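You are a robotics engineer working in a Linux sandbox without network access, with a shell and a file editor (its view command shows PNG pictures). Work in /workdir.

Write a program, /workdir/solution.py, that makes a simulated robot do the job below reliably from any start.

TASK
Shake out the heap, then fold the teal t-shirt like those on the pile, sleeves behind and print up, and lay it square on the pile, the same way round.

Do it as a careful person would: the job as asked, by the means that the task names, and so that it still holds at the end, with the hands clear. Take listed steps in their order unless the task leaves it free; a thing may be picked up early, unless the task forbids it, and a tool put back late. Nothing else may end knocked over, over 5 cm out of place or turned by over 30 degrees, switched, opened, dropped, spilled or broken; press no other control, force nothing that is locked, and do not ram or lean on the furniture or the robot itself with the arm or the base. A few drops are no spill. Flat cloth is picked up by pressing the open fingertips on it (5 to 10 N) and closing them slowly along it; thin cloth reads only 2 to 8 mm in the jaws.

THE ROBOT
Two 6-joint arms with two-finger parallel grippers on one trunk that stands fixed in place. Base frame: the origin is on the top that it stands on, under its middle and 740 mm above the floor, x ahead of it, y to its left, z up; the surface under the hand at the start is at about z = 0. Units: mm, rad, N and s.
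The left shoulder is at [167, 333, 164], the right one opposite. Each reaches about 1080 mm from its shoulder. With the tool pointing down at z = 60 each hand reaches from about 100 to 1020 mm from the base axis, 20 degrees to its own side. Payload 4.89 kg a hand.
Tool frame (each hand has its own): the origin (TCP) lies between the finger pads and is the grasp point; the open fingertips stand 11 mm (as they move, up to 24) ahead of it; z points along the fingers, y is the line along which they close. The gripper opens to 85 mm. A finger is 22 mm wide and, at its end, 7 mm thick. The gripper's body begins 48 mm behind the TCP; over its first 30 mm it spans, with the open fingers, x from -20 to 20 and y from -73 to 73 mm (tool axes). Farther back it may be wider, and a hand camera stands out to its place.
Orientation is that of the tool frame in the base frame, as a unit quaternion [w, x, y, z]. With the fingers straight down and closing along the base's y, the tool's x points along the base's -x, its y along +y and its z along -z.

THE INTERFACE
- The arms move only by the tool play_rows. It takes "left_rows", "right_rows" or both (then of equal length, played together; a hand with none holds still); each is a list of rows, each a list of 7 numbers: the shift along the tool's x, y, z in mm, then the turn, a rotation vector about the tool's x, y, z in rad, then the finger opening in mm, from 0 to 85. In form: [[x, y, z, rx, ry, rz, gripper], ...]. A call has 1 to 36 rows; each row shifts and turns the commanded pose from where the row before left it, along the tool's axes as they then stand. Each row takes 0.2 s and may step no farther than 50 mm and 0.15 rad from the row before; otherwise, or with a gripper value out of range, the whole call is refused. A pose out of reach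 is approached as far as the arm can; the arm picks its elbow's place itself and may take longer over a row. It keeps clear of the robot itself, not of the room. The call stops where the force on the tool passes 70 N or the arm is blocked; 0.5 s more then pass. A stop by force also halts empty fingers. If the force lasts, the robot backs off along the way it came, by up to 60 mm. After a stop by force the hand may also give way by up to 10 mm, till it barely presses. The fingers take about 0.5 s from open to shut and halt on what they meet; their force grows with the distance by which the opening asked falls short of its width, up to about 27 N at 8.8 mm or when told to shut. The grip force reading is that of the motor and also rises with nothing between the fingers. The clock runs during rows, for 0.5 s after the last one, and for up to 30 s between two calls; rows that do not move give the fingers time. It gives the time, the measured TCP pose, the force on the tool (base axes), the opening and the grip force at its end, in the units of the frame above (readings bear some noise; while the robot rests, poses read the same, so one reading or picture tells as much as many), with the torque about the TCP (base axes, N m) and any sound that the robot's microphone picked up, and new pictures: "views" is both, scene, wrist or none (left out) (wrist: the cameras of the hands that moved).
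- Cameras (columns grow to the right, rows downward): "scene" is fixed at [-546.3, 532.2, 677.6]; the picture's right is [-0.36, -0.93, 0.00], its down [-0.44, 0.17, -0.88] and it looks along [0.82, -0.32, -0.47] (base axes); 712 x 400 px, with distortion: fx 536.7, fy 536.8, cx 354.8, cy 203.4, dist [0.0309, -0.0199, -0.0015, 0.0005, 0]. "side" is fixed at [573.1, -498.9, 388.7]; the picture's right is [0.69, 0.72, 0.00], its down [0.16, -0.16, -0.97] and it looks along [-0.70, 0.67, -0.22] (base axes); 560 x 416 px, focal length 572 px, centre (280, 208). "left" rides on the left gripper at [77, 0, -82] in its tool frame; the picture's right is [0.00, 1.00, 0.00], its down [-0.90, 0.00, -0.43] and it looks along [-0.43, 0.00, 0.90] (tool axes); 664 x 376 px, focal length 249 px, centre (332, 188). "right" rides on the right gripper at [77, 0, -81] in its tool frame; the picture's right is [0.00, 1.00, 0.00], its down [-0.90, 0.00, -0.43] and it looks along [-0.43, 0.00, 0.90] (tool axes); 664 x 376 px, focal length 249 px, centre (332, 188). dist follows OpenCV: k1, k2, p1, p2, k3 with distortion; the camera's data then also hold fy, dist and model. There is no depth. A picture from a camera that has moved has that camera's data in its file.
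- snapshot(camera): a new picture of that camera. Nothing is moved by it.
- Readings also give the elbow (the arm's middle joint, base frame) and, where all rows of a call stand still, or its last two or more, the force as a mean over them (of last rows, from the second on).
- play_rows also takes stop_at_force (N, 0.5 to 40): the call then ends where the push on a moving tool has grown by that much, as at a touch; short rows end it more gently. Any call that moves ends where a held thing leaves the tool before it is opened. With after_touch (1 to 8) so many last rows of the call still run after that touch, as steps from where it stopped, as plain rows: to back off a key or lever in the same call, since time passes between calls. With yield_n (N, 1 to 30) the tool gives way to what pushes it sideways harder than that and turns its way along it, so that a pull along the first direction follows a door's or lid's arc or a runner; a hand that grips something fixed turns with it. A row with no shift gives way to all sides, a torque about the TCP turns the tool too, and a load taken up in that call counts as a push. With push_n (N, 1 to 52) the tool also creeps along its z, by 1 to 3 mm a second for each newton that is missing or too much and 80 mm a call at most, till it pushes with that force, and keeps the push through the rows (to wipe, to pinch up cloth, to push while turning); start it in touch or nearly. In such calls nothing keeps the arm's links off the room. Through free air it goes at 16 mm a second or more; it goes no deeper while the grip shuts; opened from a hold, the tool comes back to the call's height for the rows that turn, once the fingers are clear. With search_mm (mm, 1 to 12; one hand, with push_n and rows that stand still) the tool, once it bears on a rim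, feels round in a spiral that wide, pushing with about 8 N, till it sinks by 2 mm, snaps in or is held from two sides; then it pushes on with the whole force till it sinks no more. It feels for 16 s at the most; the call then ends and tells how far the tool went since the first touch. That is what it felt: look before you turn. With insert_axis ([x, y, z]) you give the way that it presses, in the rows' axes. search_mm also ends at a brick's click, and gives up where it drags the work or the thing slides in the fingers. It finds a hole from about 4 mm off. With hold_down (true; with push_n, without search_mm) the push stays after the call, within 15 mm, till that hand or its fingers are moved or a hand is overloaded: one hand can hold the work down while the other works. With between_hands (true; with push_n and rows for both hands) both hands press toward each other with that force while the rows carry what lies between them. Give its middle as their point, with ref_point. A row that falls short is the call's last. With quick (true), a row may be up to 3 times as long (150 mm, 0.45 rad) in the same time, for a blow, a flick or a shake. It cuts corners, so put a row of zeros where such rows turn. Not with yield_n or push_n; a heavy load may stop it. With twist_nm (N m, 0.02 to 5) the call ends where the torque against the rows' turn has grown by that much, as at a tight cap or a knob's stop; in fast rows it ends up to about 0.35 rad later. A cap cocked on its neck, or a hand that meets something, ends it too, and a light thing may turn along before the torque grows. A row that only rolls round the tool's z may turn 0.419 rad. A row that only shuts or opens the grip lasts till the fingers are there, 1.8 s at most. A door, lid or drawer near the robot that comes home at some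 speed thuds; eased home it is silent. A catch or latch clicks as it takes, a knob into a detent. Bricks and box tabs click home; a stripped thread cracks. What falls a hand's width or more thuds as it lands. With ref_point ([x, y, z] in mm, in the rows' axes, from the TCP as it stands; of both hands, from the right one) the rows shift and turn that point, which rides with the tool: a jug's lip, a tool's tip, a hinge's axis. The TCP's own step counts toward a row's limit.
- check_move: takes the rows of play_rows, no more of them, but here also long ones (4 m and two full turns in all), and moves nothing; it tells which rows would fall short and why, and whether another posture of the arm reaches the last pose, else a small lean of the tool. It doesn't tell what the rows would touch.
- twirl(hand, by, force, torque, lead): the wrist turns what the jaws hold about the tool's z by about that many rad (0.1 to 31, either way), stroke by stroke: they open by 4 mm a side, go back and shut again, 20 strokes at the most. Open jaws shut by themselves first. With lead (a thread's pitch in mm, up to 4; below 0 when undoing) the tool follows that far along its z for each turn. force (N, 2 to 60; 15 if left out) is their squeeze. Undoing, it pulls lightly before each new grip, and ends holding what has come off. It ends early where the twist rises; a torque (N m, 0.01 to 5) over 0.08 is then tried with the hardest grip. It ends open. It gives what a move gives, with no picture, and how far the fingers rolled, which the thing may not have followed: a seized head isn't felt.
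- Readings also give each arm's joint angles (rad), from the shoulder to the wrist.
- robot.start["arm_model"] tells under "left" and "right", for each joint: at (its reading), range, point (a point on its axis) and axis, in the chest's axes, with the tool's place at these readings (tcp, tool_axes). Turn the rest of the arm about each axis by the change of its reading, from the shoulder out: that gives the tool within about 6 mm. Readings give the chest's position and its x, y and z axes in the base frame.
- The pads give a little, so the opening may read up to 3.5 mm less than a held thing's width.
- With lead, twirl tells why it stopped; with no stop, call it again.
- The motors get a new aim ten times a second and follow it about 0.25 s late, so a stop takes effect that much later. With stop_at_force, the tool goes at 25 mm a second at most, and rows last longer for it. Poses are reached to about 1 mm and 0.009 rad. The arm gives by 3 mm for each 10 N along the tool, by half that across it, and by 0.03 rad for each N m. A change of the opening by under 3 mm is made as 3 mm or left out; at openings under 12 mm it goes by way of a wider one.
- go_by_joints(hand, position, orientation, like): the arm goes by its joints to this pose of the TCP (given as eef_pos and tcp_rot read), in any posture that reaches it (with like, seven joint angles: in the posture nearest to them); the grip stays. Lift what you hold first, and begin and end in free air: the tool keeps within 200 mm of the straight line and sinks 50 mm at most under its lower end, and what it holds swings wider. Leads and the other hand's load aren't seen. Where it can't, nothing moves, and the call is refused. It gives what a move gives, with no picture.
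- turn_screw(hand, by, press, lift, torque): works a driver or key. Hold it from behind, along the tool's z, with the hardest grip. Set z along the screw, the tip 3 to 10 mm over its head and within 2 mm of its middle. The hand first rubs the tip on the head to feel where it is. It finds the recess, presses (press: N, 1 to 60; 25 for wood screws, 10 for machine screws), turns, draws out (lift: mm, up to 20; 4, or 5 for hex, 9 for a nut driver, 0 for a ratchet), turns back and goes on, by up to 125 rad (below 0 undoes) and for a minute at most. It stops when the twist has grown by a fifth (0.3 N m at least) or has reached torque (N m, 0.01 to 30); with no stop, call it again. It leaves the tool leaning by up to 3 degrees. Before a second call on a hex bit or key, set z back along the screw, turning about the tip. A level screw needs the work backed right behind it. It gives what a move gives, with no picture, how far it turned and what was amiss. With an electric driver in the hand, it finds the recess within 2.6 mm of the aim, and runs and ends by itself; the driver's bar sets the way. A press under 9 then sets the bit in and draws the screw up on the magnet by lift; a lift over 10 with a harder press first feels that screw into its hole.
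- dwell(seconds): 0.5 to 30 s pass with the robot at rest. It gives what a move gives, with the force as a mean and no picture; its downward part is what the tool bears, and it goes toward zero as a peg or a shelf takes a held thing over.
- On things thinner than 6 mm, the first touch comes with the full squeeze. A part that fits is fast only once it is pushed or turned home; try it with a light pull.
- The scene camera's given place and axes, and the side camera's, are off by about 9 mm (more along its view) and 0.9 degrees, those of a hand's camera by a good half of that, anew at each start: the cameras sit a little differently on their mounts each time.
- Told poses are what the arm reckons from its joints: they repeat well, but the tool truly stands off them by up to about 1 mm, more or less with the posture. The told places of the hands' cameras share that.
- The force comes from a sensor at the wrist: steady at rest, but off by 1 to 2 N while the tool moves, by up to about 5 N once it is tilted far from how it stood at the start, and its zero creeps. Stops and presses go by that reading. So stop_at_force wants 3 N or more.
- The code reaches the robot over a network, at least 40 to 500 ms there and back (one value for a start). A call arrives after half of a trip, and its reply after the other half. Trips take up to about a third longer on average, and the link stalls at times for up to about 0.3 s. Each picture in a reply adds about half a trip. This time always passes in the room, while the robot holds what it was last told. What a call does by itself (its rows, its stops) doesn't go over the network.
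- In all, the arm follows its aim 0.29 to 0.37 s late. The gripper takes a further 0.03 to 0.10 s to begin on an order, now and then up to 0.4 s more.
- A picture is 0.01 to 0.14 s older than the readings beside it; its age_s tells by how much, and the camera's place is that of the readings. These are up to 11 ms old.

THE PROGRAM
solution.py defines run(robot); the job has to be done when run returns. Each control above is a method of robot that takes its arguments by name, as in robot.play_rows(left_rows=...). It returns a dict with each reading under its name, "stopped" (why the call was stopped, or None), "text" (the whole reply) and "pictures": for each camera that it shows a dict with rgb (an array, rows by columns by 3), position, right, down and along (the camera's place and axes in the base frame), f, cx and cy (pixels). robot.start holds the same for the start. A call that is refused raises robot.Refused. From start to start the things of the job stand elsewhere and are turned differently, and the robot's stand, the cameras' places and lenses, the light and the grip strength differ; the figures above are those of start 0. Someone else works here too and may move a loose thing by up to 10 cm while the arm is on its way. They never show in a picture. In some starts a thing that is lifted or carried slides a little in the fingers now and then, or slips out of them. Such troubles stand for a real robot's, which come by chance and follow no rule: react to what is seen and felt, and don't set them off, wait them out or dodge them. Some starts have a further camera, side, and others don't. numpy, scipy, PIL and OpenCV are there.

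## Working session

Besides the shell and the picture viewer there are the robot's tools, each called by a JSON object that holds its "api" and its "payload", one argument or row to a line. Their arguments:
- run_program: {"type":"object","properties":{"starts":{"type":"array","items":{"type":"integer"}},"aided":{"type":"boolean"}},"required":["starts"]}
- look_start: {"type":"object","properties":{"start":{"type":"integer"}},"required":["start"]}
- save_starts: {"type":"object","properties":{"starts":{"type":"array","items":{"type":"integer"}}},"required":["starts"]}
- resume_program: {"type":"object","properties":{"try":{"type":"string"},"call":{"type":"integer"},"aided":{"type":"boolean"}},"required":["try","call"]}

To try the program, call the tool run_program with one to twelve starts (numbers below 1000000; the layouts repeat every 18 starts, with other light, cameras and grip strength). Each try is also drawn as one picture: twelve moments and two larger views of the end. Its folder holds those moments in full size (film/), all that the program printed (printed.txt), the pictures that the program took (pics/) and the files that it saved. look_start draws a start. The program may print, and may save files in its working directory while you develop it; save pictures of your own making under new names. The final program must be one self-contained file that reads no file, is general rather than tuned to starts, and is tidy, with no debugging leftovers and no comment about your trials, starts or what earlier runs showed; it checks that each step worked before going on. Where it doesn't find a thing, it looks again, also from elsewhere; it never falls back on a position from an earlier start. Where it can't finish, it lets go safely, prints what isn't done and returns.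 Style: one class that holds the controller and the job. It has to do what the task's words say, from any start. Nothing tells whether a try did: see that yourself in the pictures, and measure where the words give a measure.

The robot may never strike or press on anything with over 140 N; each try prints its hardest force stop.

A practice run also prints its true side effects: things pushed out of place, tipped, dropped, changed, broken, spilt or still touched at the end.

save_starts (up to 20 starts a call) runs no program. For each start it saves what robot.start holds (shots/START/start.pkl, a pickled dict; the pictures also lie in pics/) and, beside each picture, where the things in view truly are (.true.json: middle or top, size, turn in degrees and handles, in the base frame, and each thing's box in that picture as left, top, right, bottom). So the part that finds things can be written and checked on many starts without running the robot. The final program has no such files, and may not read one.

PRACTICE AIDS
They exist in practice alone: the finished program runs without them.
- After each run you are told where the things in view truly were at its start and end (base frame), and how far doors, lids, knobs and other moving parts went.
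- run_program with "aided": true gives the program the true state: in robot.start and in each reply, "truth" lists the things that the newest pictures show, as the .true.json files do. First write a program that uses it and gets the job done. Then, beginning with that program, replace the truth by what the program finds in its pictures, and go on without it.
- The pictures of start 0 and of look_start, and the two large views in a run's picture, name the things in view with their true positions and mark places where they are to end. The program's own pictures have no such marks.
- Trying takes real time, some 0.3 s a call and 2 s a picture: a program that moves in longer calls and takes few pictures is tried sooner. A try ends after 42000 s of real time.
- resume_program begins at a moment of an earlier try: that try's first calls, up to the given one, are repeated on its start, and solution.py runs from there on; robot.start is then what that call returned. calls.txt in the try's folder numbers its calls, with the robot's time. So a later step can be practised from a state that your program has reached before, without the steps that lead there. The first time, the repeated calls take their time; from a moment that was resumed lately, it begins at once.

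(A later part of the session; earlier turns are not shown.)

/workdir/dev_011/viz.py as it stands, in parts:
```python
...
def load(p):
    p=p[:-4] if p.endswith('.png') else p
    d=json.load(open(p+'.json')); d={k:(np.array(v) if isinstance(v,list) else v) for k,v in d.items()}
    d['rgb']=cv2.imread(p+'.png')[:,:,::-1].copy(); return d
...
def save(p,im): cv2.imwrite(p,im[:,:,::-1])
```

{"api": "run_program", "payload": {
  "starts": [0,1,2,3,4,5,6,7,8,9,10,11],
  "aided": true
}}

```text
start 0: the program ran to its end; ended at 211 s after 95 calls; force stops 0; side effects: none; picture: runs/015_start0/film.png
truly, at the start (base frame, mm): teal t-shirt middle [126.0, 90.0, 35.0], its own corners (two of the hem, then the upper outer ends) [[207.0, 85.0, 2.0], [131.0, 67.0, 1.0], [109.0, 188.0, 1.0], [187.0, 17.0, 3.0]], the middle of its top edge [35.0, 143.0, 2.0], 17% lying open; boxed spool middle [440.0, 900.0, 315.0], turned 0.0 degrees; boxed spool middle [355.0, 907.0, 315.0], turned 0.0 degrees; boxed spool middle [270.0, 904.0, 315.0], turned 0.0 degrees; boxed spool middle [610.0, 903.0, 315.0], turned 0.0 degrees; washing tub middle [311.0, 527.0, 30.0], turned 12.0 degrees; boxed spool middle [100.0, 896.0, 315.0], turned 0.0 degrees; folded teal t-shirt middle [381.0, -218.0, 52.0], turned -70.0 degrees; folded teal t-shirt middle [392.0, -216.0, 31.0], turned -69.0 degrees
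truly, at the end (base frame, mm): teal t-shirt middle [603.0, 185.0, 12.0], its own corners (two of the hem, then the upper outer ends) [[684.0, -80.0, 7.0], [405.0, 56.0, 12.0], [638.0, 156.0, 1.0], [488.0, 195.0, 3.0]], the middle of its top edge [648.0, 315.0, 2.0], 45% lying open; folded teal t-shirt middle [392.0, -216.0, 31.0], turned -69.0 degrees; folded teal t-shirt middle [381.0, -218.0, 52.0], turned -70.0 degrees; folded teal t-shirt middle [384.0, -211.0, 10.0], turned -72.0 degrees; washing tub middle [311.0, 527.0, 30.0], turned 12.0 degrees
TROUBLE the shirt could not be spread out
shake shake shake shake shake shake shake open open

start 1: the program ran to its end; ended at 242 s after 115 calls; force stops 0; side effects: none; picture: runs/015_start1/film.png
truly, at the start (base frame, mm): teal t-shirt middle [194.0, 160.0, 35.0], its own corners (two of the hem, then the upper outer ends) [[113.0, 165.0, 2.0], [189.0, 183.0, 1.0], [211.0, 62.0, 1.0], [133.0, 233.0, 3.0]], the middle of its top edge [285.0, 107.0, 2.0], 17% lying open; washing tub middle [329.0, 591.0, 30.0], turned -1.0 degrees; folded teal t-shirt middle [270.0, -270.0, 52.0], turned -92.0 degrees; folded teal t-shirt middle [279.0, -273.0, 31.0], turned -91.0 degrees
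truly, at the end (base frame, mm): teal t-shirt middle [253.0, -279.0, 81.0], its own corners (two of the hem, then the upper outer ends) [[376.0, -207.0, 86.0], [353.0, -325.0, 68.0], [260.0, -261.0, 74.0], [208.0, -251.0, 84.0]], the middle of its top edge [355.0, -296.0, 76.0], 27% lying open; folded teal t-shirt middle [271.0, -272.0, 52.0], turned -92.0 degrees; folded teal t-shirt middle [280.0, -274.0, 31.0], turned -91.0 degrees; folded teal t-shirt middle [274.0, -270.0, 10.0], turned -94.0 degrees
shake open cuffs side side side fold fold half pile

start 2: the program ran to its end; ended at 228 s after 104 calls; force stops 0; side effects: none; picture: runs/015_start2/film.png
truly, at the start (base frame, mm): teal t-shirt middle [194.0, 60.0, 35.0], its own corners (two of the hem, then the upper outer ends) [[113.0, 65.0, 2.0], [189.0, 83.0, 1.0], [211.0, -38.0, 1.0], [133.0, 133.0, 3.0]], the middle of its top edge [285.0, 7.0, 2.0], 17% lying open; boxed spool middle [660.0, 852.0, 315.0], turned 0.0 degrees; boxed spool middle [490.0, 850.0, 315.0], turned 0.0 degrees; boxed spool middle [405.0, 857.0, 315.0], turned 0.0 degrees; folded teal t-shirt middle [429.0, -318.0, 52.0], turned -101.0 degrees; folded teal t-shirt middle [438.0, -329.0, 31.0], turned -99.0 degrees; washing tub middle [394.0, 498.0, 30.0], turned -7.0 degrees; boxed spool middle [320.0, 853.0, 315.0], turned 0.0 degrees; folded teal t-shirt middle [433.0, -323.0, 10.0], turned -102.0 degrees
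truly, at the end (base frame, mm): teal t-shirt middle [590.0, 123.0, 6.0], its own corners (two of the hem, then the upper outer ends) [[373.0, 310.0, 2.0], [366.0, -45.0, 5.0], [696.0, -142.0, 9.0], [678.0, 377.0, 5.0]], the middle of its top edge [591.0, 107.0, 2.0], 70% lying open; folded teal t-shirt middle [438.0, -329.0, 31.0], turned -99.0 degrees; folded teal t-shirt middle [429.0, -318.0, 52.0], turned -101.0 degrees; folded teal t-shirt middle [433.0, -323.0, 10.0], turned -102.0 degrees; washing tub middle [394.0, 498.0, 30.0], turned -7.0 degrees
T: stopped in row 5 (left h|TROUBLE the shirt could not be spread out
! shake open side open cuffs side open cuffs

start 3: the program ran to its end; ended at 230 s after 103 calls; force stops 0; side effects: none; picture: runs/015_start3/film.png
truly, at the start (base frame, mm): teal t-shirt middle [144.0, 160.0, 35.0], its own corners (two of the hem, then the upper outer ends) [[63.0, 165.0, 2.0], [139.0, 183.0, 1.0], [161.0, 62.0, 1.0], [83.0, 233.0, 3.0]], the middle of its top edge [235.0, 107.0, 2.0], 17% lying open; washing tub middle [334.0, 581.0, 30.0], turned 0.0 degrees; boxed spool middle [440.0, 950.0, 315.0], turned 0.0 degrees; boxed spool middle [610.0, 953.0, 315.0], turned 0.0 degrees; folded teal t-shirt middle [323.0, -231.0, 52.0], turned -117.0 degrees
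truly, at the end (base frame, mm): teal t-shirt middle [418.0, 163.0, 6.0], its own corners (two of the hem, then the upper outer ends) [[700.0, 162.0, 36.0], [524.0, -115.0, 2.0], [167.0, 23.0, 8.0], [424.0, 407.0, 42.0]], the middle of its top edge [337.0, 202.0, 2.0], 82% lying open; washing tub middle [334.0, 581.0, 30.0], turned 0.0 degrees
TROUBLE the shirt could not be spread out
shake shake open side cuffs side side cuffs side

start 4: the program ran to its end; ended at 271 s after 123 calls; force stops 0; side effects: none; picture: runs/015_start4/film.png
truly, at the start (base frame, mm): teal t-shirt middle [176.0, 40.0, 35.0], its own corners (two of the hem, then the upper outer ends) [[257.0, 35.0, 2.0], [181.0, 17.0, 1.0], [159.0, 138.0, 1.0], [237.0, -33.0, 3.0]], the middle of its top edge [85.0, 93.0, 2.0], 17% lying open; folded teal t-shirt middle [344.0, -334.0, 52.0], turned -94.0 degrees; washing tub middle [364.0, 486.0, 30.0], turned -1.0 degrees; folded teal t-shirt middle [353.0, -339.0, 31.0], turned -93.0 degrees; folded teal t-shirt middle [347.0, -335.0, 10.0], turned -96.0 degrees
truly, at the end (base frame, mm): teal t-shirt middle [329.0, -335.0, 76.0], its own corners (two of the hem, then the upper outer ends) [[461.0, -247.0, 65.0], [434.0, -407.0, 77.0], [325.0, -313.0, 68.0], [331.0, -362.0, 80.0]], the middle of its top edge [438.0, -347.0, 77.0], 29% lying open; folded teal t-shirt middle [344.0, -334.0, 52.0], turned -94.0 degrees; folded teal t-shirt middle [353.0, -339.0, 31.0], turned -93.0 degrees; folded teal t-shirt middle [347.0, -335.0, 10.0], turned -96.0 degrees
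shake open side side cuffs side side side fold fold half pile

start 5: the program ran to its end; ended at 254 s after 113 calls; force stops 0; side effects: none; picture: runs/015_start5/film.png
truly, at the start (base frame, mm): teal t-shirt middle [176.0, 40.0, 35.0], its own corners (two of the hem, then the upper outer ends) [[257.0, 35.0, 2.0], [181.0, 17.0, 1.0], [159.0, 138.0, 1.0], [237.0, -33.0, 3.0]], the middle of its top edge [85.0, 93.0, 2.0], 17% lying open; washing tub middle [337.0, 472.0, 30.0], turned 9.0 degrees; folded teal t-shirt middle [372.0, -346.0, 52.0], turned -90.0 degrees; folded teal t-shirt middle [384.0, -346.0, 31.0], turned -89.0 degrees; folded teal t-shirt middle [375.0, -343.0, 10.0], turned -91.0 degrees
truly, at the end (base frame, mm): teal t-shirt middle [376.0, -343.0, 73.0], its own corners (two of the hem, then the upper outer ends) [[464.0, -270.0, 75.0], [478.0, -455.0, 57.0], [435.0, -348.0, 68.0], [365.0, -268.0, 90.0]], the middle of its top edge [503.0, -341.0, 45.0], 32% lying open; folded teal t-shirt middle [384.0, -346.0, 31.0], turned -89.0 degrees; folded teal t-shirt middle [375.0, -343.0, 10.0], turned -91.0 degrees
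shake open side side cuffs side side fold fold half pile

start 6: the program ran to its end; ended at 228 s after 98 calls; force stops 0; side effects: none; picture: runs/015_start6/film.png
truly, at the start (base frame, mm): teal t-shirt middle [176.0, 40.0, 35.0], its own corners (two of the hem, then the upper outer ends) [[257.0, 35.0, 2.0], [181.0, 17.0, 1.0], [159.0, 138.0, 1.0], [237.0, -33.0, 3.0]], the middle of its top edge [85.0, 93.0, 2.0], 17% lying open; washing tub middle [416.0, 493.0, 30.0], turned 9.0 degrees; boxed spool middle [490.0, 850.0, 315.0], turned 0.0 degrees; boxed spool middle [660.0, 852.0, 315.0], turned 0.0 degrees; folded teal t-shirt middle [315.0, -322.0, 52.0], turned -94.0 degrees
truly, at the end (base frame, mm): teal t-shirt middle [477.0, 78.0, 7.0], its own corners (two of the hem, then the upper outer ends) [[664.0, 92.0, 32.0], [580.0, -54.0, 2.0], [282.0, -131.0, 2.0], [442.0, 306.0, 16.0]], the middle of its top edge [293.0, 153.0, 2.0], 73% lying open; washing tub middle [416.0, 493.0, 30.0], turned 9.0 degrees
T: the fingers hold no clot|TROUBLE the shirt could not be spread out
shake ! shake shake shake open cuffs side side

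start 7: the program ran to its end; ended at 247 s after 106 calls; force stops 0; side effects: none; picture: runs/015_start7/film.png
truly, at the start (base frame, mm): teal t-shirt middle [176.0, 140.0, 35.0], its own corners (two of the hem, then the upper outer ends) [[257.0, 135.0, 2.0], [181.0, 117.0, 1.0], [160.0, 238.0, 1.0], [237.0, 67.0, 3.0]], the middle of its top edge [85.0, 193.0, 2.0], 17% lying open; washing tub middle [411.0, 600.0, 30.0], turned -5.0 degrees; boxed spool middle [490.0, 950.0, 315.0], turned 0.0 degrees; boxed spool middle [405.0, 957.0, 315.0], turned 0.0 degrees; boxed spool middle [320.0, 953.0, 315.0], turned 0.0 degrees
truly, at the end (base frame, mm): teal t-shirt middle [582.0, 156.0, 5.0], its own corners (two of the hem, then the upper outer ends) [[373.0, 367.0, 3.0], [346.0, 20.0, 4.0], [672.0, -120.0, 12.0], [700.0, 402.0, 8.0]], the middle of its top edge [599.0, 147.0, 6.0], 74% lying open; washing tub middle [411.0, 600.0, 30.0], turned -5.0 degrees; folded teal t-shirt middle [271.0, -244.0, 31.0], turned -72.0 degrees
TROUBLE the shirt could not be spread out
shake open side side cuffs side open side cuffs

start 8: the program ran to its end; ended at 276 s after 103 calls; force stops 0; side effects: none; picture: runs/015_start8/film.png
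truly, at the start (base frame, mm): teal t-shirt middle [194.0, 60.0, 35.0], its own corners (two of the hem, then the upper outer ends) [[113.0, 65.0, 2.0], [189.0, 83.0, 1.0], [211.0, -38.0, 1.0], [133.0, 133.0, 3.0]], the middle of its top edge [285.0, 7.0, 2.0], 17% lying open; washing tub middle [391.0, 487.0, 30.0], turned 1.0 degrees; boxed spool middle [490.0, 850.0, 315.0], turned 0.0 degrees; boxed spool middle [405.0, 857.0, 315.0], turned 0.0 degrees; boxed spool middle [320.0, 853.0, 315.0], turned 0.0 degrees; boxed spool middle [660.0, 852.0, 315.0], turned 0.0 degrees
truly, at the end (base frame, mm): teal t-shirt middle [578.0, 54.0, 5.0], its own corners (two of the hem, then the upper outer ends) [[346.0, 219.0, 12.0], [360.0, -103.0, 6.0], [675.0, -211.0, 17.0], [676.0, 323.0, 14.0]], the middle of its top edge [597.0, 56.0, 6.0], 73% lying open; washing tub middle [391.0, 487.0, 30.0], turned 1.0 degrees; folded teal t-shirt middle [344.0, -367.0, 31.0], turned -81.0 degrees; folded teal t-shirt middle [331.0, -372.0, 52.0], turned -82.0 degrees; folded teal t-shirt middle [337.0, -363.0, 10.0], turned -84.0 degrees
TROUBLE the shirt could not be spread out
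shake open side side side side open side cuffs

start 9: the program ran to its end; ended at 221 s after 102 calls; force stops 0; side effects: none; picture: runs/015_start9/film.png
truly, at the start (base frame, mm): teal t-shirt middle [176.0, 40.0, 35.0], its own corners (two of the hem, then the upper outer ends) [[257.0, 35.0, 2.0], [181.0, 17.0, 1.0], [159.0, 138.0, 1.0], [237.0, -33.0, 3.0]], the middle of its top edge [85.0, 93.0, 2.0], 17% lying open; washing tub middle [397.0, 485.0, 30.0], turned -2.0 degrees; boxed spool middle [490.0, 850.0, 315.0], turned 0.0 degrees
truly, at the end (base frame, mm): teal t-shirt middle [445.0, -13.0, 7.0], its own corners (two of the hem, then the upper outer ends) [[702.0, 122.0, 4.0], [643.0, -163.0, 2.0], [289.0, -149.0, 5.0], [336.0, 238.0, 9.0]], the middle of its top edge [250.0, -33.0, 2.0], 80% lying open; folded teal t-shirt middle [306.0, -355.0, 52.0], turned -78.0 degrees; folded teal t-shirt middle [319.0, -348.0, 31.0], turned -77.0 degrees; folded teal t-shirt middle [312.0, -344.0, 10.0], turned -80.0 degrees
T: stopped in row 12 (left |TROUBLE the shirt could not be spread out
shake open ! shake open cuffs side open side

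start 10: the program ran to its end; ended at 229 s after 102 calls; force stops 0; side effects: none; picture: runs/015_start10/film.png
truly, at the start (base frame, mm): teal t-shirt middle [176.0, -10.0, 35.0], its own corners (two of the hem, then the upper outer ends) [[257.0, -15.0, 2.0], [181.0, -33.0, 1.0], [159.0, 88.0, 1.0], [237.0, -83.0, 3.0]], the middle of its top edge [85.0, 43.0, 2.0], 17% lying open; washing tub middle [417.0, 449.0, 30.0], turned 10.0 degrees; folded teal t-shirt middle [298.0, -344.0, 52.0], turned -114.0 degrees; folded teal t-shirt middle [305.0, -349.0, 31.0], turned -113.0 degrees; folded teal t-shirt middle [302.0, -339.0, 10.0], turned -115.0 degrees
truly, at the end (base frame, mm): teal t-shirt middle [381.0, -38.0, 8.0], its own corners (two of the hem, then the upper outer ends) [[666.0, 28.0, 4.0], [535.0, -273.0, 10.0], [207.0, -223.0, 42.0], [358.0, 230.0, 1.0]], the middle of its top edge [282.0, 2.0, 2.0], 77% lying open; folded teal t-shirt middle [298.0, -344.0, 52.0], turned -114.0 degrees; folded teal t-shirt middle [302.0, -339.0, 10.0], turned -115.0 degrees; folded teal t-shirt middle [305.0, -349.0, 31.0], turned -113.0 degrees
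T: the fingers hold no clot|TROUBLE the shirt could not be spread out
shake open open ! open side cuffs side side

start 11: the program ran to its end; ended at 263 s after 110 calls; force stops 0; side effects: none; picture: runs/015_start11/film.png
truly, at the start (base frame, mm): teal t-shirt middle [176.0, 140.0, 35.0], its own corners (two of the hem, then the upper outer ends) [[257.0, 135.0, 2.0], [181.0, 117.0, 1.0], [159.0, 238.0, 1.0], [237.0, 67.0, 3.0]], the middle of its top edge [85.0, 193.0, 2.0], 17% lying open; washing tub middle [409.0, 612.0, 30.0], turned 0.0 degrees; folded teal t-shirt middle [290.0, -273.0, 52.0], turned -90.0 degrees; folded teal t-shirt middle [302.0, -273.0, 31.0], turned -89.0 degrees
truly, at the end (base frame, mm): teal t-shirt middle [448.0, 91.0, 6.0], its own corners (two of the hem, then the upper outer ends) [[622.0, -140.0, 11.0], [735.0, 170.0, 11.0], [428.0, 376.0, 8.0], [236.0, -110.0, 7.0]], the middle of its top edge [387.0, 95.0, 6.0], 79% lying open; washing tub middle [409.0, 612.0, 30.0], turned 0.0 degrees
TROUBLE the shirt could not be spread out
shake open shake open cuffs side side cuffs side
```

```bash
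cd /workdir; ls runs/015_start1; PAD=1 python3 dev/looks.py tmp/a.png 12 4.4 runs/015_start{1,4,5,3,11}; ls -la tmp/a.png
```

```text
calls.txt
film
film.png
log.txt
look01.pkl
look02.pkl
look03.pkl
look04.pkl
look05.pkl
look06.pkl
look07.pkl
look08.pkl
look09.pkl
look10.pkl
look11.pkl
pics
printed.txt
solution.py
-rw-r--r-- 1 agent agent 2635413 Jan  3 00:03 tmp/a.png
```

View /workdir/tmp/a.png

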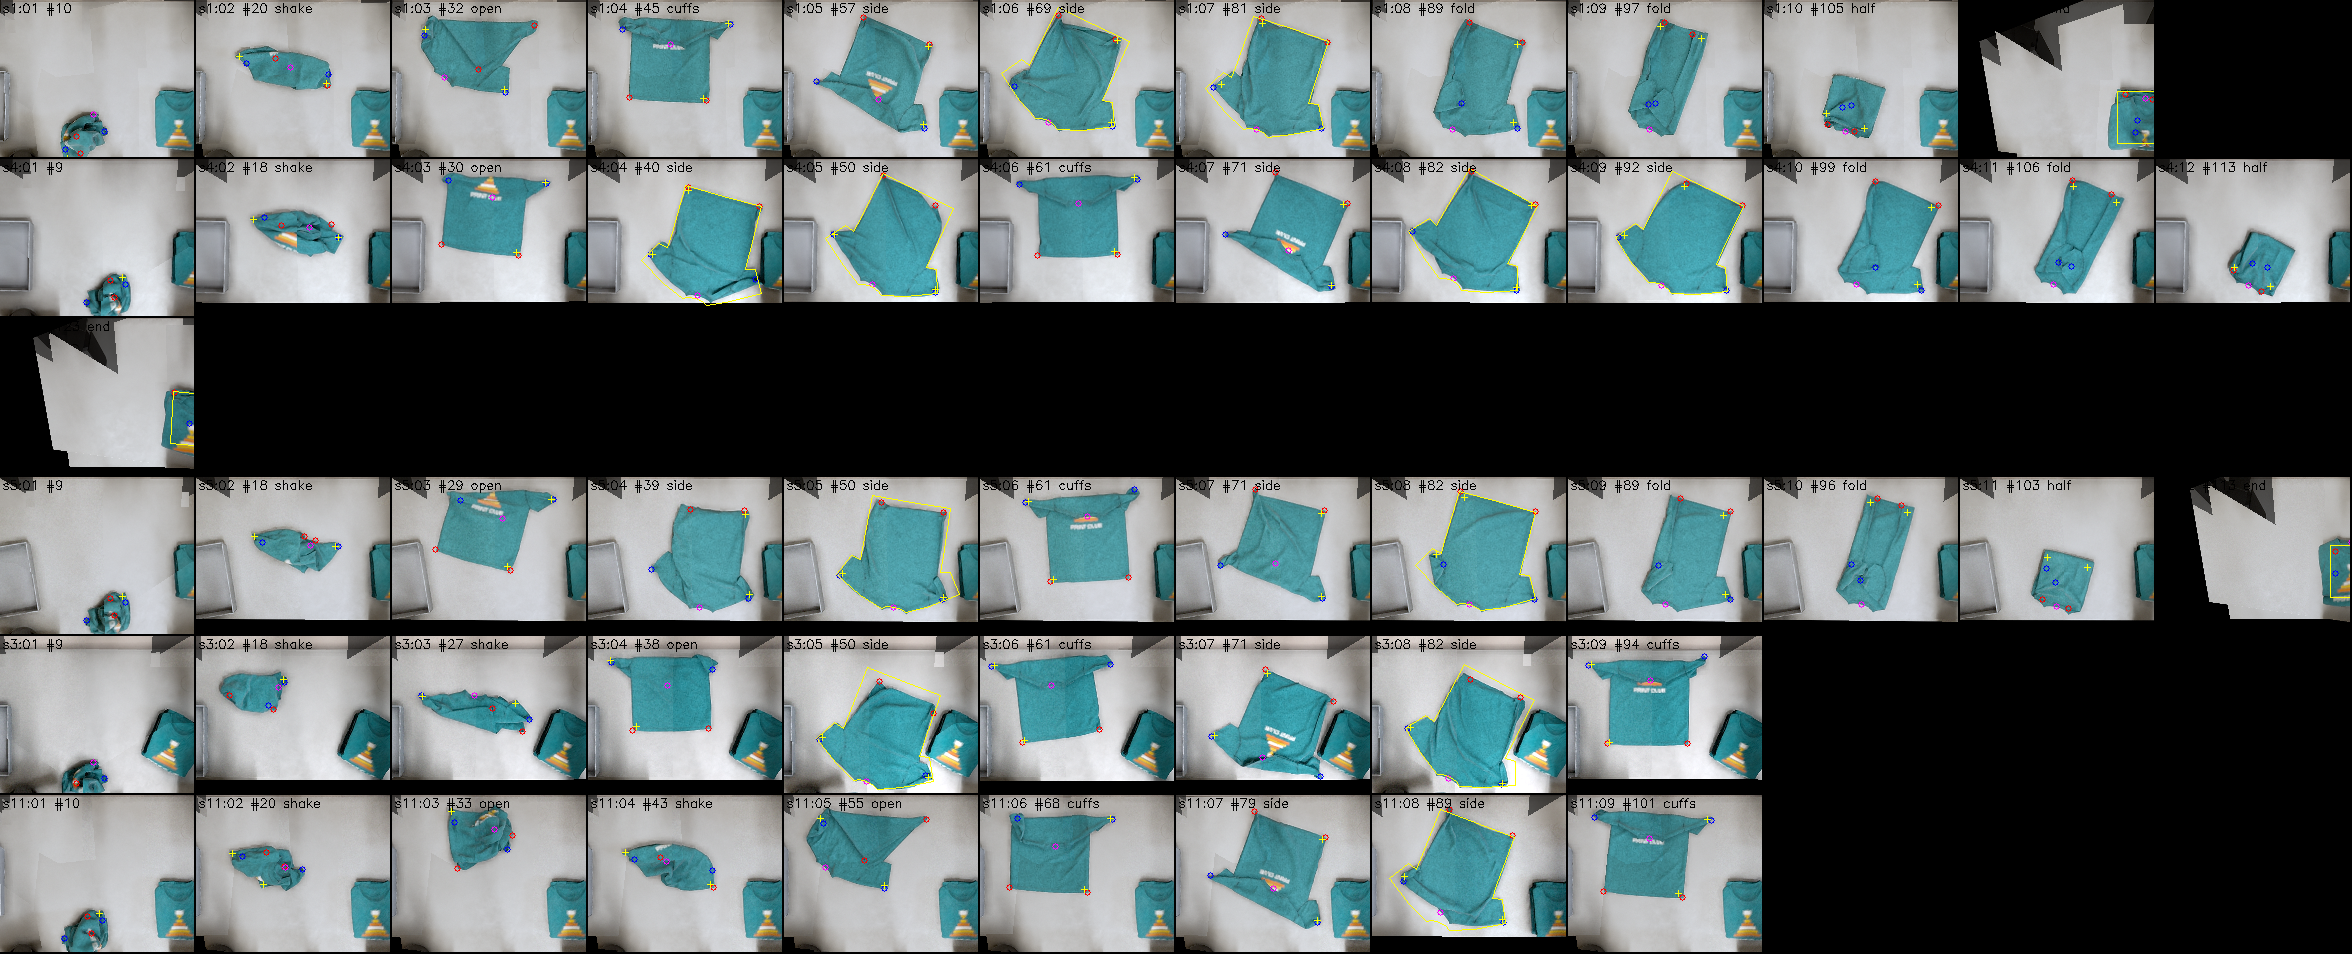

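```bash
cd /workdir; XR="(130,760)" YR="(-220,440)" python3 dev/looks.py tmp/a.png 5 1.7 runs/015_start1:4,7,8,9,10 runs/015_start4:6,9,10,11,12 runs/015_start5:6,8,9,10,11; python3 - <<'E'
import pickle,glob,numpy as np,cv2
ims=[]
for s in (1,4,5):
    d=pickle.load(open(sorted(glob.glob(f'/workdir/runs/015_start{s}/look*.pkl'))[-1],'rb'))
    ims.append(np.hstack([(255*(p['rgb']/255.)**0.7).astype('u1') for p in d['pics']]))
cv2.imwrite('/workdir/tmp/b.png',np.vstack(ims)[...,::-1])
E
```

```text
(no output)
```

View /workdir/tmp/a.png

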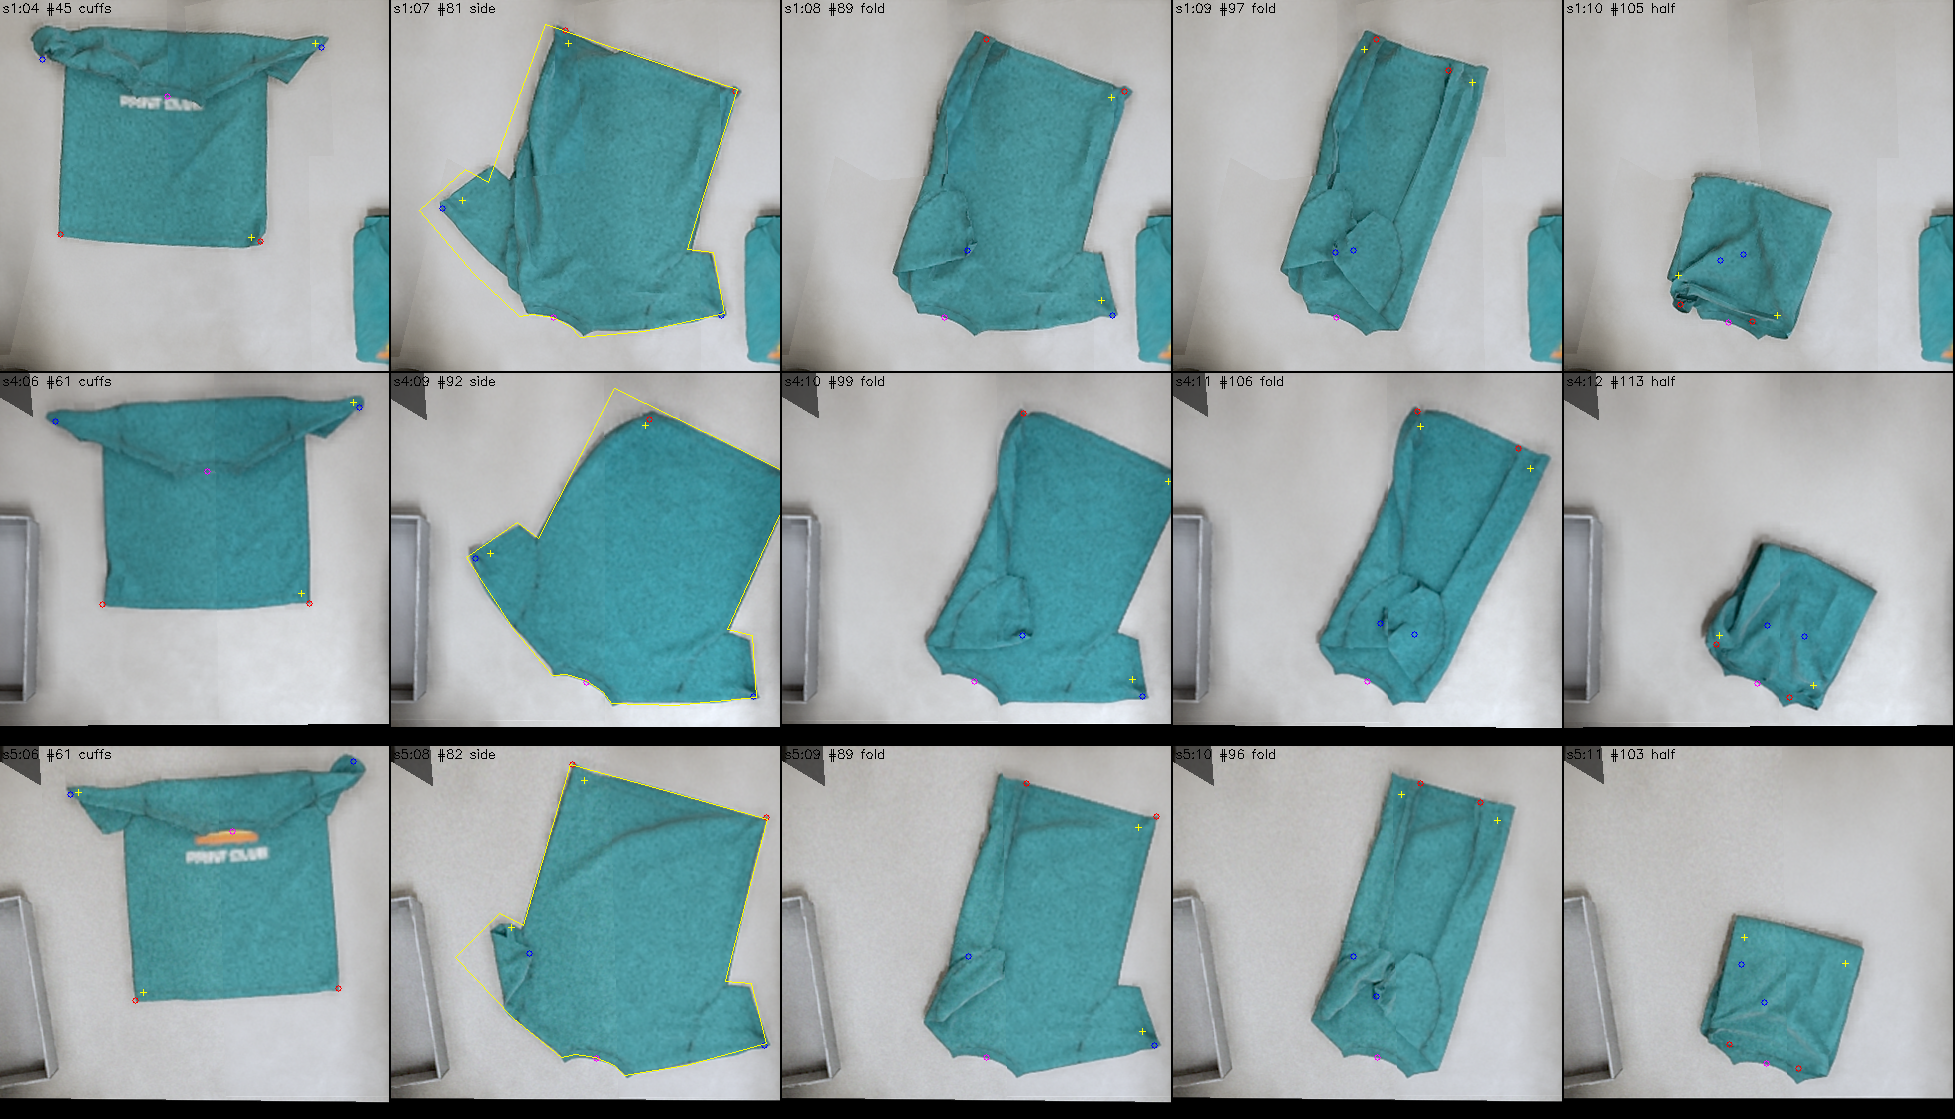

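View /workdir/tmp/b.png

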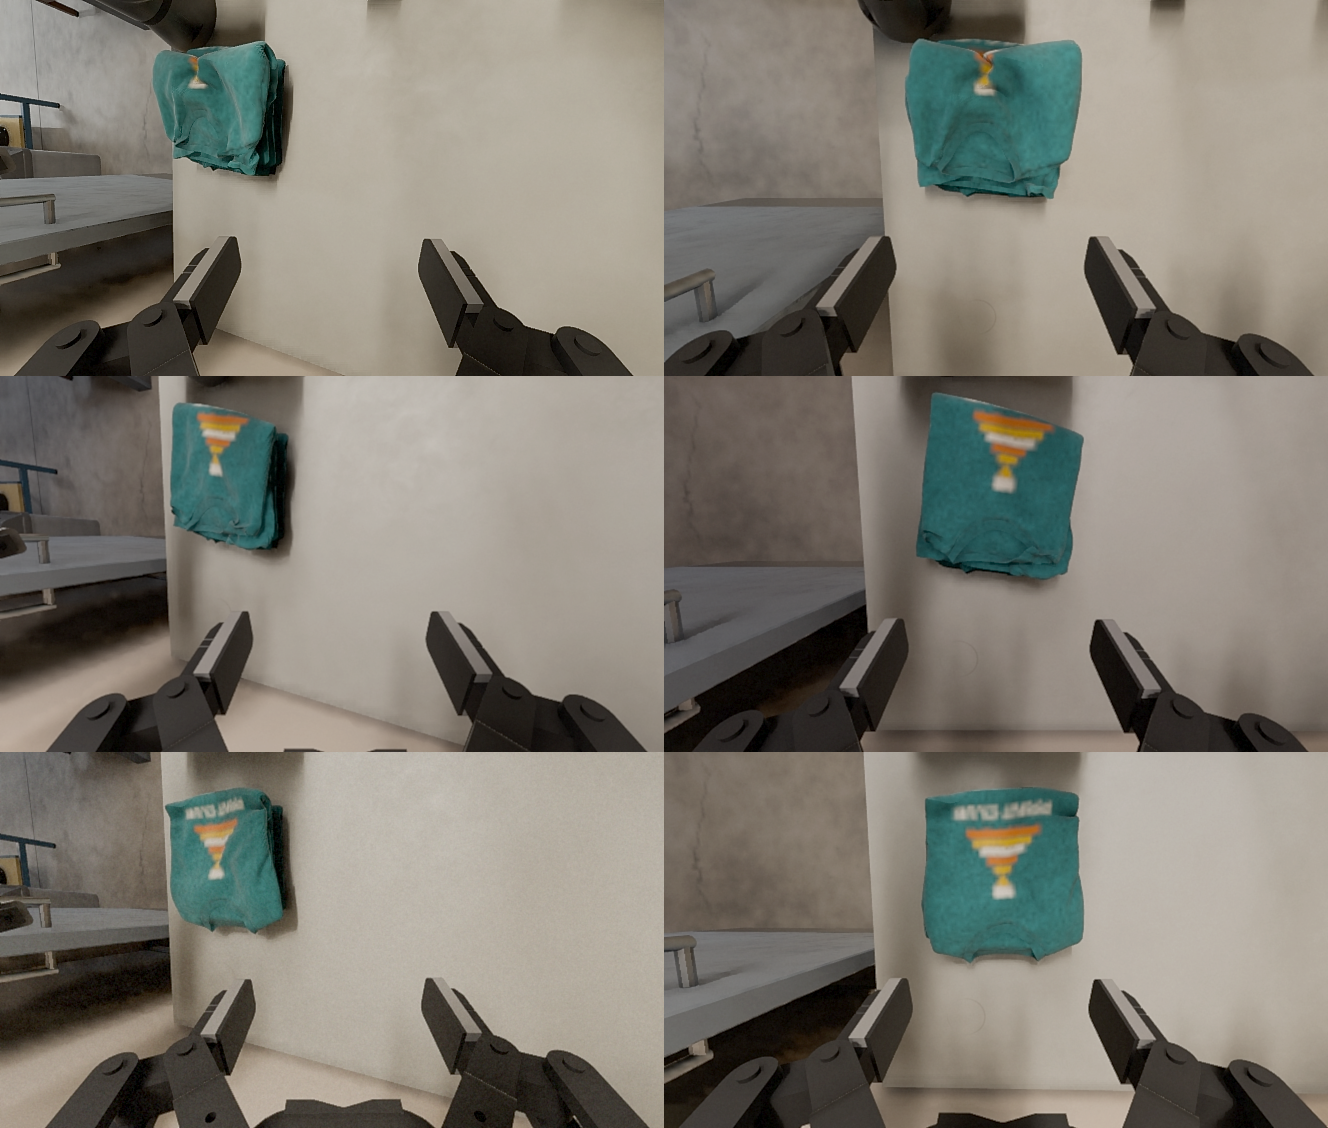

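```bash
cd /workdir; for s in 1 4 5; do echo == $s; grep -E "^pile|edges|block|LOOK" runs/015_start$s/log.txt | tail -7; sed -n '/>> fold_half/,$p' runs/015_start$s/log.txt | grep -v "^   T" | cut -c1-235 | sed -n '2,8p;12,24p'; done; ls runs/015_start5/film; python3 -c "
from PIL import Image
print(Image.open('/workdir/runs/015_start5/film.png').size)"
```

```text
== 1
LOOK area 164248.0 open 0.9 top 27.0 ink 0
LOOK area 141436.0 open 0.8 top 28.0 ink 0
edges 85 108 108 123 116
LOOK area 107440.0 open 0.6 top 30.0 ink 0
edges -110 -112 -115 -116 -114
LOOK area 52792.0 open 0.3 top 48.0 ink 0
block 234.6 228.3 1.0
PINCH ('left', [675, 114, 0, 71, 0, 0, 0]) ('right', [619, -69, 0, 71, 0, 0, 0])
#99 t=208.0 w=5166  l:[692.2,105.8,24.5,71.3,-4.5,1.2] F[-0.6,0.2,0.9] M[-0.02,-0.12,0.0] g37.6 r:[635.2,-76.1,23.7,71.3,-4.7,1.6] F[0.4,1.7,-0.1] M[-0.24,0.06,0.04] g36.8
#100 t=209.7 w=5208  l:[693.3,108.2,2,71.3,-4.6,1.9] F[0.1,0,2.6] M[-0.01,0,0.02] g37.6 r:[635.8,-75.3,1.9,71.3,-4.8,1.5] F[0.1,1.2,1.7] M[-0.17,0.08,0.03] g36.8
#101 t=212.7 w=5369  l:[679.1,112,2.8,71.2,-12.4,4.0] F[0.6,0.4,4.5] M[-0.03,-0.08,0.0] g3.6 r:[624,-69.8,2.9,71.3,-12.2,4.4] F[1.4,1.9,6.1] M[-0.18,0.07,0.05] g4.0
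#102 t=216.8 w=5590  l:[273,239.5,17.3,72.7,4.5,2.0] F[0.7,0.1,1.3] M[-0.04,0.03,0.01] g3.6 r:[215.6,72.2,16.8,73.8,11.4,-3.7] F[0.4,0.2,0.2] M[-0.05,0.07,-0.01] g4.0
#103 t=218.5 w=5664  l:[253.5,246,62.7,72.7,4.5,2.0] F[0.2,0.3,-0.1] M[-0.04,0.02,-0.01] g29.6 r:[196.9,78.2,63.9,73.9,11.3,-3.6] F[-0.4,0.6,-1.4] M[-0.11,-0.07,-0.01] g30.0
#104 t=220.3 w=5667  l:[449.8,280.5,490.4,-0.3,-8.8,-0.1] F[-0.2,0.5,0.6] M[-0.08,-0.08,0.0] g85.2 r:[450.4,2.1,489.8,-0,-9.2,0.1] F[-0.7,1.4,-0.1] M[-0.24,-0.1,0.03] g85.2
block 234.6 228.3 1.0
>> put_on_pile
PINCH ('left', [292, 246, 0, -109, 7, 21, 0]) ('right', [224, 77, 0, 71, 2, 6, 0])
#107 t=224.9 w=5694  l:[271.7,250.7,29.8,-108.7,16.7,17.3] F[0.1,-0.9,0.7] M[0.09,0.02,0.09] g43.2 r:[204.2,82.2,25.6,71.5,11.7,2.0] F[-0.1,1.2,-0.2] M[-0.18,0.02,-0.01] g42.8
#108 t=226.6 w=5783  l:[270.8,252.4,7.7,-108.6,16.7,17.4] F[0,-1.1,1.1] M[0.1,-0.02,0.1] g43.6 r:[204,83.9,4.5,71.2,11.6,2.5] F[-0.5,0.4,1.2] M[-0.14,-0.05,-0.04] g42.8
#109 t=228.9 w=5925  l:[284.5,249.3,8.8,-108.4,24.3,15.4] F[-1.1,-1.2,4.6] M[0.03,-0.01,0.07] g6.4 r:[214.6,82.2,5.9,71,19,-0.0] F[-1.4,1.6,6.5] M[-0.1,-0.12,0.0] g8.8
#110 t=232.7 w=6144  l:[326,7.4,290.9,-99.6,-23.3,3.3] F[-0.1,1,1.3] M[-0.14,-0.16,0.03] g5.2 r:[288.5,-170.5,292.3,80.9,-24.2,0.0] F[0.5,1.9,-0.7] M[-0.25,0.03,0.08] g4.4
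run 205 of 190
#112 t=234.4 w=6243  l:[144.7,-184.3,292,-89.9,-35,0.1] F[-0.1,1.5,1.1] M[-0.18,-0.19,0.09] g5.2 r:[134.9,-365.7,292.1,90.1,-35.1,-0.2] F[2,2.6,-0.1] M[-0.33,0.07,0.16] g4.4
#113 t=236.9 w=6402  l:[349.2,-185.1,78.3,-90,-35.2,-0.2] F[-1.5,1.3,1.7] M[-0.14,-0.29,0.06] g5.2 r:[340.4,-366.4,78.9,90.2,-35.2,-0.2] F[-0.2,1.9,0.0] M[-0.24,-0.03,0.12] g4.4
#114 t=238.7 w=6482  l:[371.2,-184.8,131.4,-90,-35.2,-0.2] F[-0.6,1.2,1.0] M[-0.12,-0.18,0.06] g31.2 r:[361.9,-366.6,132.4,89.7,-35.1,0.1] F[0.6,1.5,-0.5] M[-0.19,0.06,0.11] g30.4
#115 t=241.4 w=6503  l:[386.3,55.6,330,0.1,-18.1,-19.9] F[-0.6,1.3,1.1] M[-0.1,-0.15,0.02] g85.2 r:[360.3,-273.8,330,0.3,-17.9,-0.1] F[0,1.4,0.0] M[-0.21,-0.02,0.07] g85.2
dump 11 end
== 4
LOOK area 174580.0 open 1.0 top 33.0 ink 0
LOOK area 141196.0 open 0.8 top 34.0 ink 0
edges 108 106 106 124 138
LOOK area 105852.0 open 0.6 top 35.0 ink 0
edges -104 -112 -111 -115 -115
LOOK area 51080.0 open 0.3 top 51.0 ink 0
block 235.1 221.1 1.0
PINCH ('left', [669, 18, 0, 64, 0, 0, 0]) ('right', [598, -168, 0, 64, 0, 0, 0])
#108 t=239.4 w=6890  l:[684.2,12.5,23.6,64.4,-4.4,2.5] F[0.3,0.6,0.0] M[-0.09,0.02,0.03] g37.2 r:[614.1,-177.9,24.2,64.5,-4.8,1.7] F[-0.1,-0.2,0.6] M[0.03,-0.03,0.0] g36.9
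#109 t=241.2 w=6922  l:[686.1,10.1,2.1,64.4,-4.4,1.7] F[0.4,0.4,2.8] M[-0.04,0.06,0.02] g37.2 r:[614,-176.5,1.7,64,-4.3,2.1] F[0.9,-0.1,1.2] M[0.08,0.13,0.01] g36.9
#110 t=243.6 w=6992  l:[674.1,16.8,3.6,64,-11.3,5.9] F[0.1,1,6.3] M[0,-0.02,0.02] g6.0 r:[602.4,-169.4,2.7,64.4,-11.4,5.7] F[2,0.8,5.5] M[-0.01,0.1,0.03] g6.4
#111 t=247.8 w=7108  l:[295.3,170.1,19.1,63.9,11,-0.3] F[0.7,0.2,-0.5] M[0,0.11,0.02] g3.2 r:[220.8,15.9,18.7,71.2,11.9,0.5] F[0.2,-1.2,1.2] M[0.18,0.04,-0.03] g3.6
#112 t=249.7 w=7145  l:[283.5,175.7,66,63.9,11,-0.3] F[0.1,0.2,-0.9] M[-0.02,-0.01,-0.02] g29.1 r:[208.9,21.5,65.8,71.2,11.9,0.5] F[0.4,-1,0.0] M[0.15,0.06,0.01] g29.6
#113 t=251.6 w=7150  l:[449.9,208.2,489.3,-0.2,-8.9,0.0] F[-0.2,0,0.0] M[-0.01,-0.03,-0.02] g84.8 r:[448.2,-70.6,490.8,0.3,-8.5,-0.1] F[0.3,-0.3,0.3] M[0.01,0.03,0.0] g85.2
>> put_on_pile
PINCH ('left', [314, 175, 0, -116, 0, 0, 0]) ('right', [228, 16, 0, 64, 0, 0, 0])
#115 t=254.5 w=7157  l:[295.2,184.6,27.7,-115.8,9.2,-4.5] F[0.5,0.2,-0.6] M[-0.05,0.04,0.0] g43.2 r:[208.6,26.9,29,63.7,9,-4.5] F[0.2,-0.2,0.5] M[0.06,0.04,-0.01] g42.8
#116 t=256.4 w=7183  l:[293.9,184,3.1,-115.8,9.2,-4.7] F[0.2,0.2,0.5] M[-0.05,-0.01,0.0] g43.2 r:[208.2,24.9,2.5,64.3,9.1,-4.4] F[-0.3,-0.3,3.4] M[0,-0.04,0.0] g42.8
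#117 t=258.8 w=7233  l:[304.7,178.7,6.6,-115.8,16.2,-7.8] F[-1.2,-1.1,7.7] M[-0.16,-0.12,0.0] g6.0 r:[218.9,20.5,6.3,64.5,16.5,-7.7] F[-0.8,1.9,8.0] M[-0.02,-0.03,0.01] g4.8
#118 t=261.8 w=7295  l:[375.5,-61.5,293.3,-104.4,-24.6,0.2] F[-0.1,-0.4,-0.4] M[-0.03,-0.1,-0.02] g4.4 r:[322.9,-236.1,294.1,75.5,-25.1,0.3] F[2.4,0.2,-0.8] M[-0.03,0.25,0.02] g4.4
run 207 of 192
#120 t=263.8 w=7336  l:[222.7,-240.6,292.9,-93.1,-35.3,1.9] F[-0.2,0.5,1.0] M[-0.13,-0.22,0.03] g4.4 r:[203.9,-419.6,293.8,86.3,-34.8,1.8] F[1.3,-0.2,-0.9] M[0.03,0.12,0.01] g4.4
#121 t=266.4 w=7397  l:[429.9,-250.6,81.3,-93.5,-34.7,2.2] F[-1.2,0.1,1.9] M[-0.09,-0.16,0.01] g4.8 r:[411.2,-430.9,79.6,86.9,-34.9,2.0] F[1,0.5,-0.2] M[-0.05,0.13,0.05] g4.4
#122 t=268.4 w=7433  l:[452.8,-252.4,134,-93.3,-34.8,2.1] F[0.1,0.5,0.6] M[-0.08,-0.06,0.06] g30.8 r:[432.4,-432.6,132.8,86.9,-34.9,2.1] F[1.8,-0.5,-0.6] M[0.06,0.22,0.02] g30.4
#123 t=270.5 w=7437  l:[460.6,-7.5,330.4,-0.1,-17.9,-20.1] F[-0.1,-0.5,-0.1] M[0.06,-0.05,0.01] g85.2 r:[436.8,-336.6,330.2,-0.2,-18.1,0.2] F[0.8,-0.2,-0.7] M[0.04,0.11,0.0] g85.2
dump 13 end
== 5
LOOK area 174792.0 open 1.0 top 31.0 ink 0
LOOK area 140340.0 open 0.8 top 33.0 ink 0
edges 117 110 110 107 109
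LOOK area 104904.0 open 0.6 top 38.0 ink 0
edges -106 -110 -112 -113 -112
LOOK area 54148.0 open 0.3 top 39.0 ink 0
block 239.4 228.2 1.0
PINCH ('left', [677, 52, 0, -105, 0, 0, 0]) ('right', [634, -112, 0, 75, 0, 0, 0])
#98 t=223.2 w=6086  l:[695,46.8,24.2,-105.2,-4.8,1.1] F[-0.2,-0.2,0.3] M[0.02,-0.02,0.0] g37.7 r:[651,-120.3,23.6,74.5,-4.8,0.8] F[-0.2,0.3,0.3] M[-0.03,-0.03,0.0] g37.2
#99 t=224.8 w=6133  l:[695.4,47.2,1.6,-105.2,-4.9,1.1] F[0.6,-0.8,2.2] M[0.13,0.1,0.0] g37.7 r:[651.3,-116.8,1.9,74.5,-4.4,1.1] F[-0.2,0.2,1.4] M[-0.05,-0.01,0.02] g37.2
#100 t=227.2 w=6261  l:[682.3,50.7,3.3,-105.7,-12.2,3.7] F[0.9,-1.6,5.5] M[0.05,0.06,0.01] g6.0 r:[638.9,-112.8,2.8,74.5,-12.4,3.8] F[1.3,0.9,7.0] M[-0.01,0,0.01] g5.2
#101 t=231.3 w=6487  l:[279.8,176.1,16.7,-105.8,11.7,-3.8] F[1.1,-1.1,1.6] M[-0.05,0.16,-0.02] g3.6 r:[232,1.4,18.4,74.6,11.5,-3.4] F[0.7,0.7,0.0] M[0.06,0.06,0.01] g3.6
#102 t=233.0 w=6553  l:[261,181.7,64.6,-105.8,11.7,-3.9] F[0.4,-0.8,-0.2] M[0.07,0.04,0.01] g29.6 r:[212.6,5.8,66.6,74.6,11.4,-3.3] F[0.4,0.1,-1.1] M[-0.02,0.02,-0.02] g29.6
#103 t=234.9 w=6563  l:[450.2,194.3,489.4,0.3,-8.8,0.1] F[-0.1,0.5,-0.8] M[-0.07,0,0.02] g85.3 r:[450.1,-83.2,489.2,-0.1,-8.9,0.0] F[-0.5,0.7,0.0] M[-0.11,-0.05,0.0] g85.3
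>> put_on_pile
PINCH ('left', [434, 133, 0, -105, 0, 0, 0]) ('right', [390, -39, 0, 75, 0, 0, 0])
#105 t=237.4 w=6571  l:[452,127.6,26.3,-105.4,-10.4,2.9] F[0.8,-0.5,0.5] M[0.09,0.1,0.01] g43.2 r:[410.8,-45.7,27.4,74.6,-10.1,2.7] F[-0.2,0.9,0.3] M[-0.13,-0.03,0.03] g43.2
#106 t=239.1 w=6622  l:[454.5,127,3.4,-105.5,-9.8,2.5] F[0.7,-0.6,1.6] M[0.15,0.16,0.0] g43.2 r:[410.5,-45.5,3,74.6,-10.1,2.7] F[0,0.1,2.9] M[-0.06,-0.03,0.01] g43.2
#107 t=241.4 w=6739  l:[444,130,6.7,-105.5,-17.2,4.8] F[-0.4,-2.2,8.3] M[0.09,0.21,0.01] g8.1 r:[400.8,-41.2,6.1,74.6,-16.9,5.1] F[-0.5,2,8.9] M[-0.03,-0.01,-0.01] g7.5
#108 t=244.5 w=6857  l:[352.8,-42.6,305,-97.7,12.7,1.2] F[0.4,-0.7,-0.1] M[0.02,0.11,-0.01] g7.3 r:[332.7,-219.2,307.6,82.6,12.3,0.9] F[0,0.3,-1.1] M[0,0.03,-0.03] g6.8
run 218 of 203
#110 t=246.9 w=6926  l:[508.3,-258.8,305.9,-92.5,20.1,-0.2] F[0.9,-1.3,-0.6] M[0.11,0.15,0.02] g7.3 r:[512.1,-436.6,306.8,93,20.1,-0.4] F[0.5,0.5,-1.6] M[-0.02,0.06,-0.08] g6.8
#111 t=249.8 w=7040  l:[289.7,-258.7,82.2,-107,10.1,-9.0] F[1.6,0,0.4] M[-0.06,0.08,0.0] g7.3 r:[294.5,-435.6,81.1,98,2.1,-18.0] F[0.8,1.5,0.7] M[-0.1,-0.11,-0.03] g6.8
#112 t=252.0 w=7100  l:[267.5,-259.1,130,-108.5,3.4,-13.1] F[0.9,0,-0.9] M[-0.04,0.11,-0.06] g33.3 r:[272.8,-435.6,125.9,99.9,-2.4,-25.7] F[-1.8,0.7,-1.2] M[-0.16,-0.22,0.09] g32.8
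#113 t=253.9 w=7104  l:[489.8,-17.6,331.2,0,-17.8,-19.9] F[0.7,0.6,-1.3] M[-0.11,0.13,-0.02] g84.8 r:[464.3,-346.2,330.1,0.2,-18.2,-0.4] F[-0.9,1.1,0.5] M[-0.15,-0.11,0.04] g85.3
dump 12 end
00_0s.png
01_30s.png
02_43s.png
03_64s.png
04_86s.png
05_107s.png
06_121s.png
07_144s.png
08_170s.png
09_202s.png
10_225s.png
11_254s.png
(1280, 1000)
```

```bash
cd /workdir; python3 - <<'E'
from PIL import Image
import numpy as np
ims=[np.array(Image.open(f'/workdir/runs/015_start{s}/film.png').convert('RGB'))[-420:] for s in (1,4,5)]
Image.fromarray(np.vstack(ims)).save('/workdir/tmp/b.png')
E
PAD=1 python3 dev/looks.py tmp/a.png 9 3.6 runs/015_start{0,2,6,7,8,9,10}; grep -h -B3 "TROUBLE stopped" runs/015_start{2,9}/log.txt | cut -c1-260
```

```text
   T [[113,65,2],[191,80,1],[211,-38,1],[137,133,3]] [283,-8,1] 0.2 120.0
#14 t=40.0 w=417 stopped in row 5 (left hand): the held t l:[345.7,-3.2,339.1,-20.3,2.7,-3.3] F[0,0.1,-0.3] M[0,-0.01,-0.01] g0.0 r:[419.7,-359.6,379.3,0.5,-0.6,-0.1] F[-0.1,0.7,0.6] M[-0.12,-0.01,-0.01] g85.3
   T [[130,76,2],[208,61,1],[341,-71,1],[185,126,3]] [358,-15,12] 0.2 90.0
TROUBLE stopped in row 5 (left hand): the held thing left the tool; the commanded pose is now the measured one
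--
   T [[434,332,2],[365,8,11],[691,-156,11],[670,273,12]] [606,62,2] 0.7 42.0
#34 t=80.2 w=2106 stopped in row 12 (left hand): the held  l:[613.5,105.8,499.8,-141.8,5.9,-3.2] F[1.3,-0.6,-0.3] M[0.07,0.19,-0.02] g0.0 r:[306,-11.8,500.1,1.3,-0.1,1.1] F[0,-1.5,-0.3] M[0.23,-0.01,0.0] g3.1
   T [[398,29,2],[327,110,146],[300,-12,510],[354,7,19]] [329,57,281] 0.1 525.0
TROUBLE stopped in row 12 (left hand): the held thing left the tool; the commanded pose is now the measured one
```

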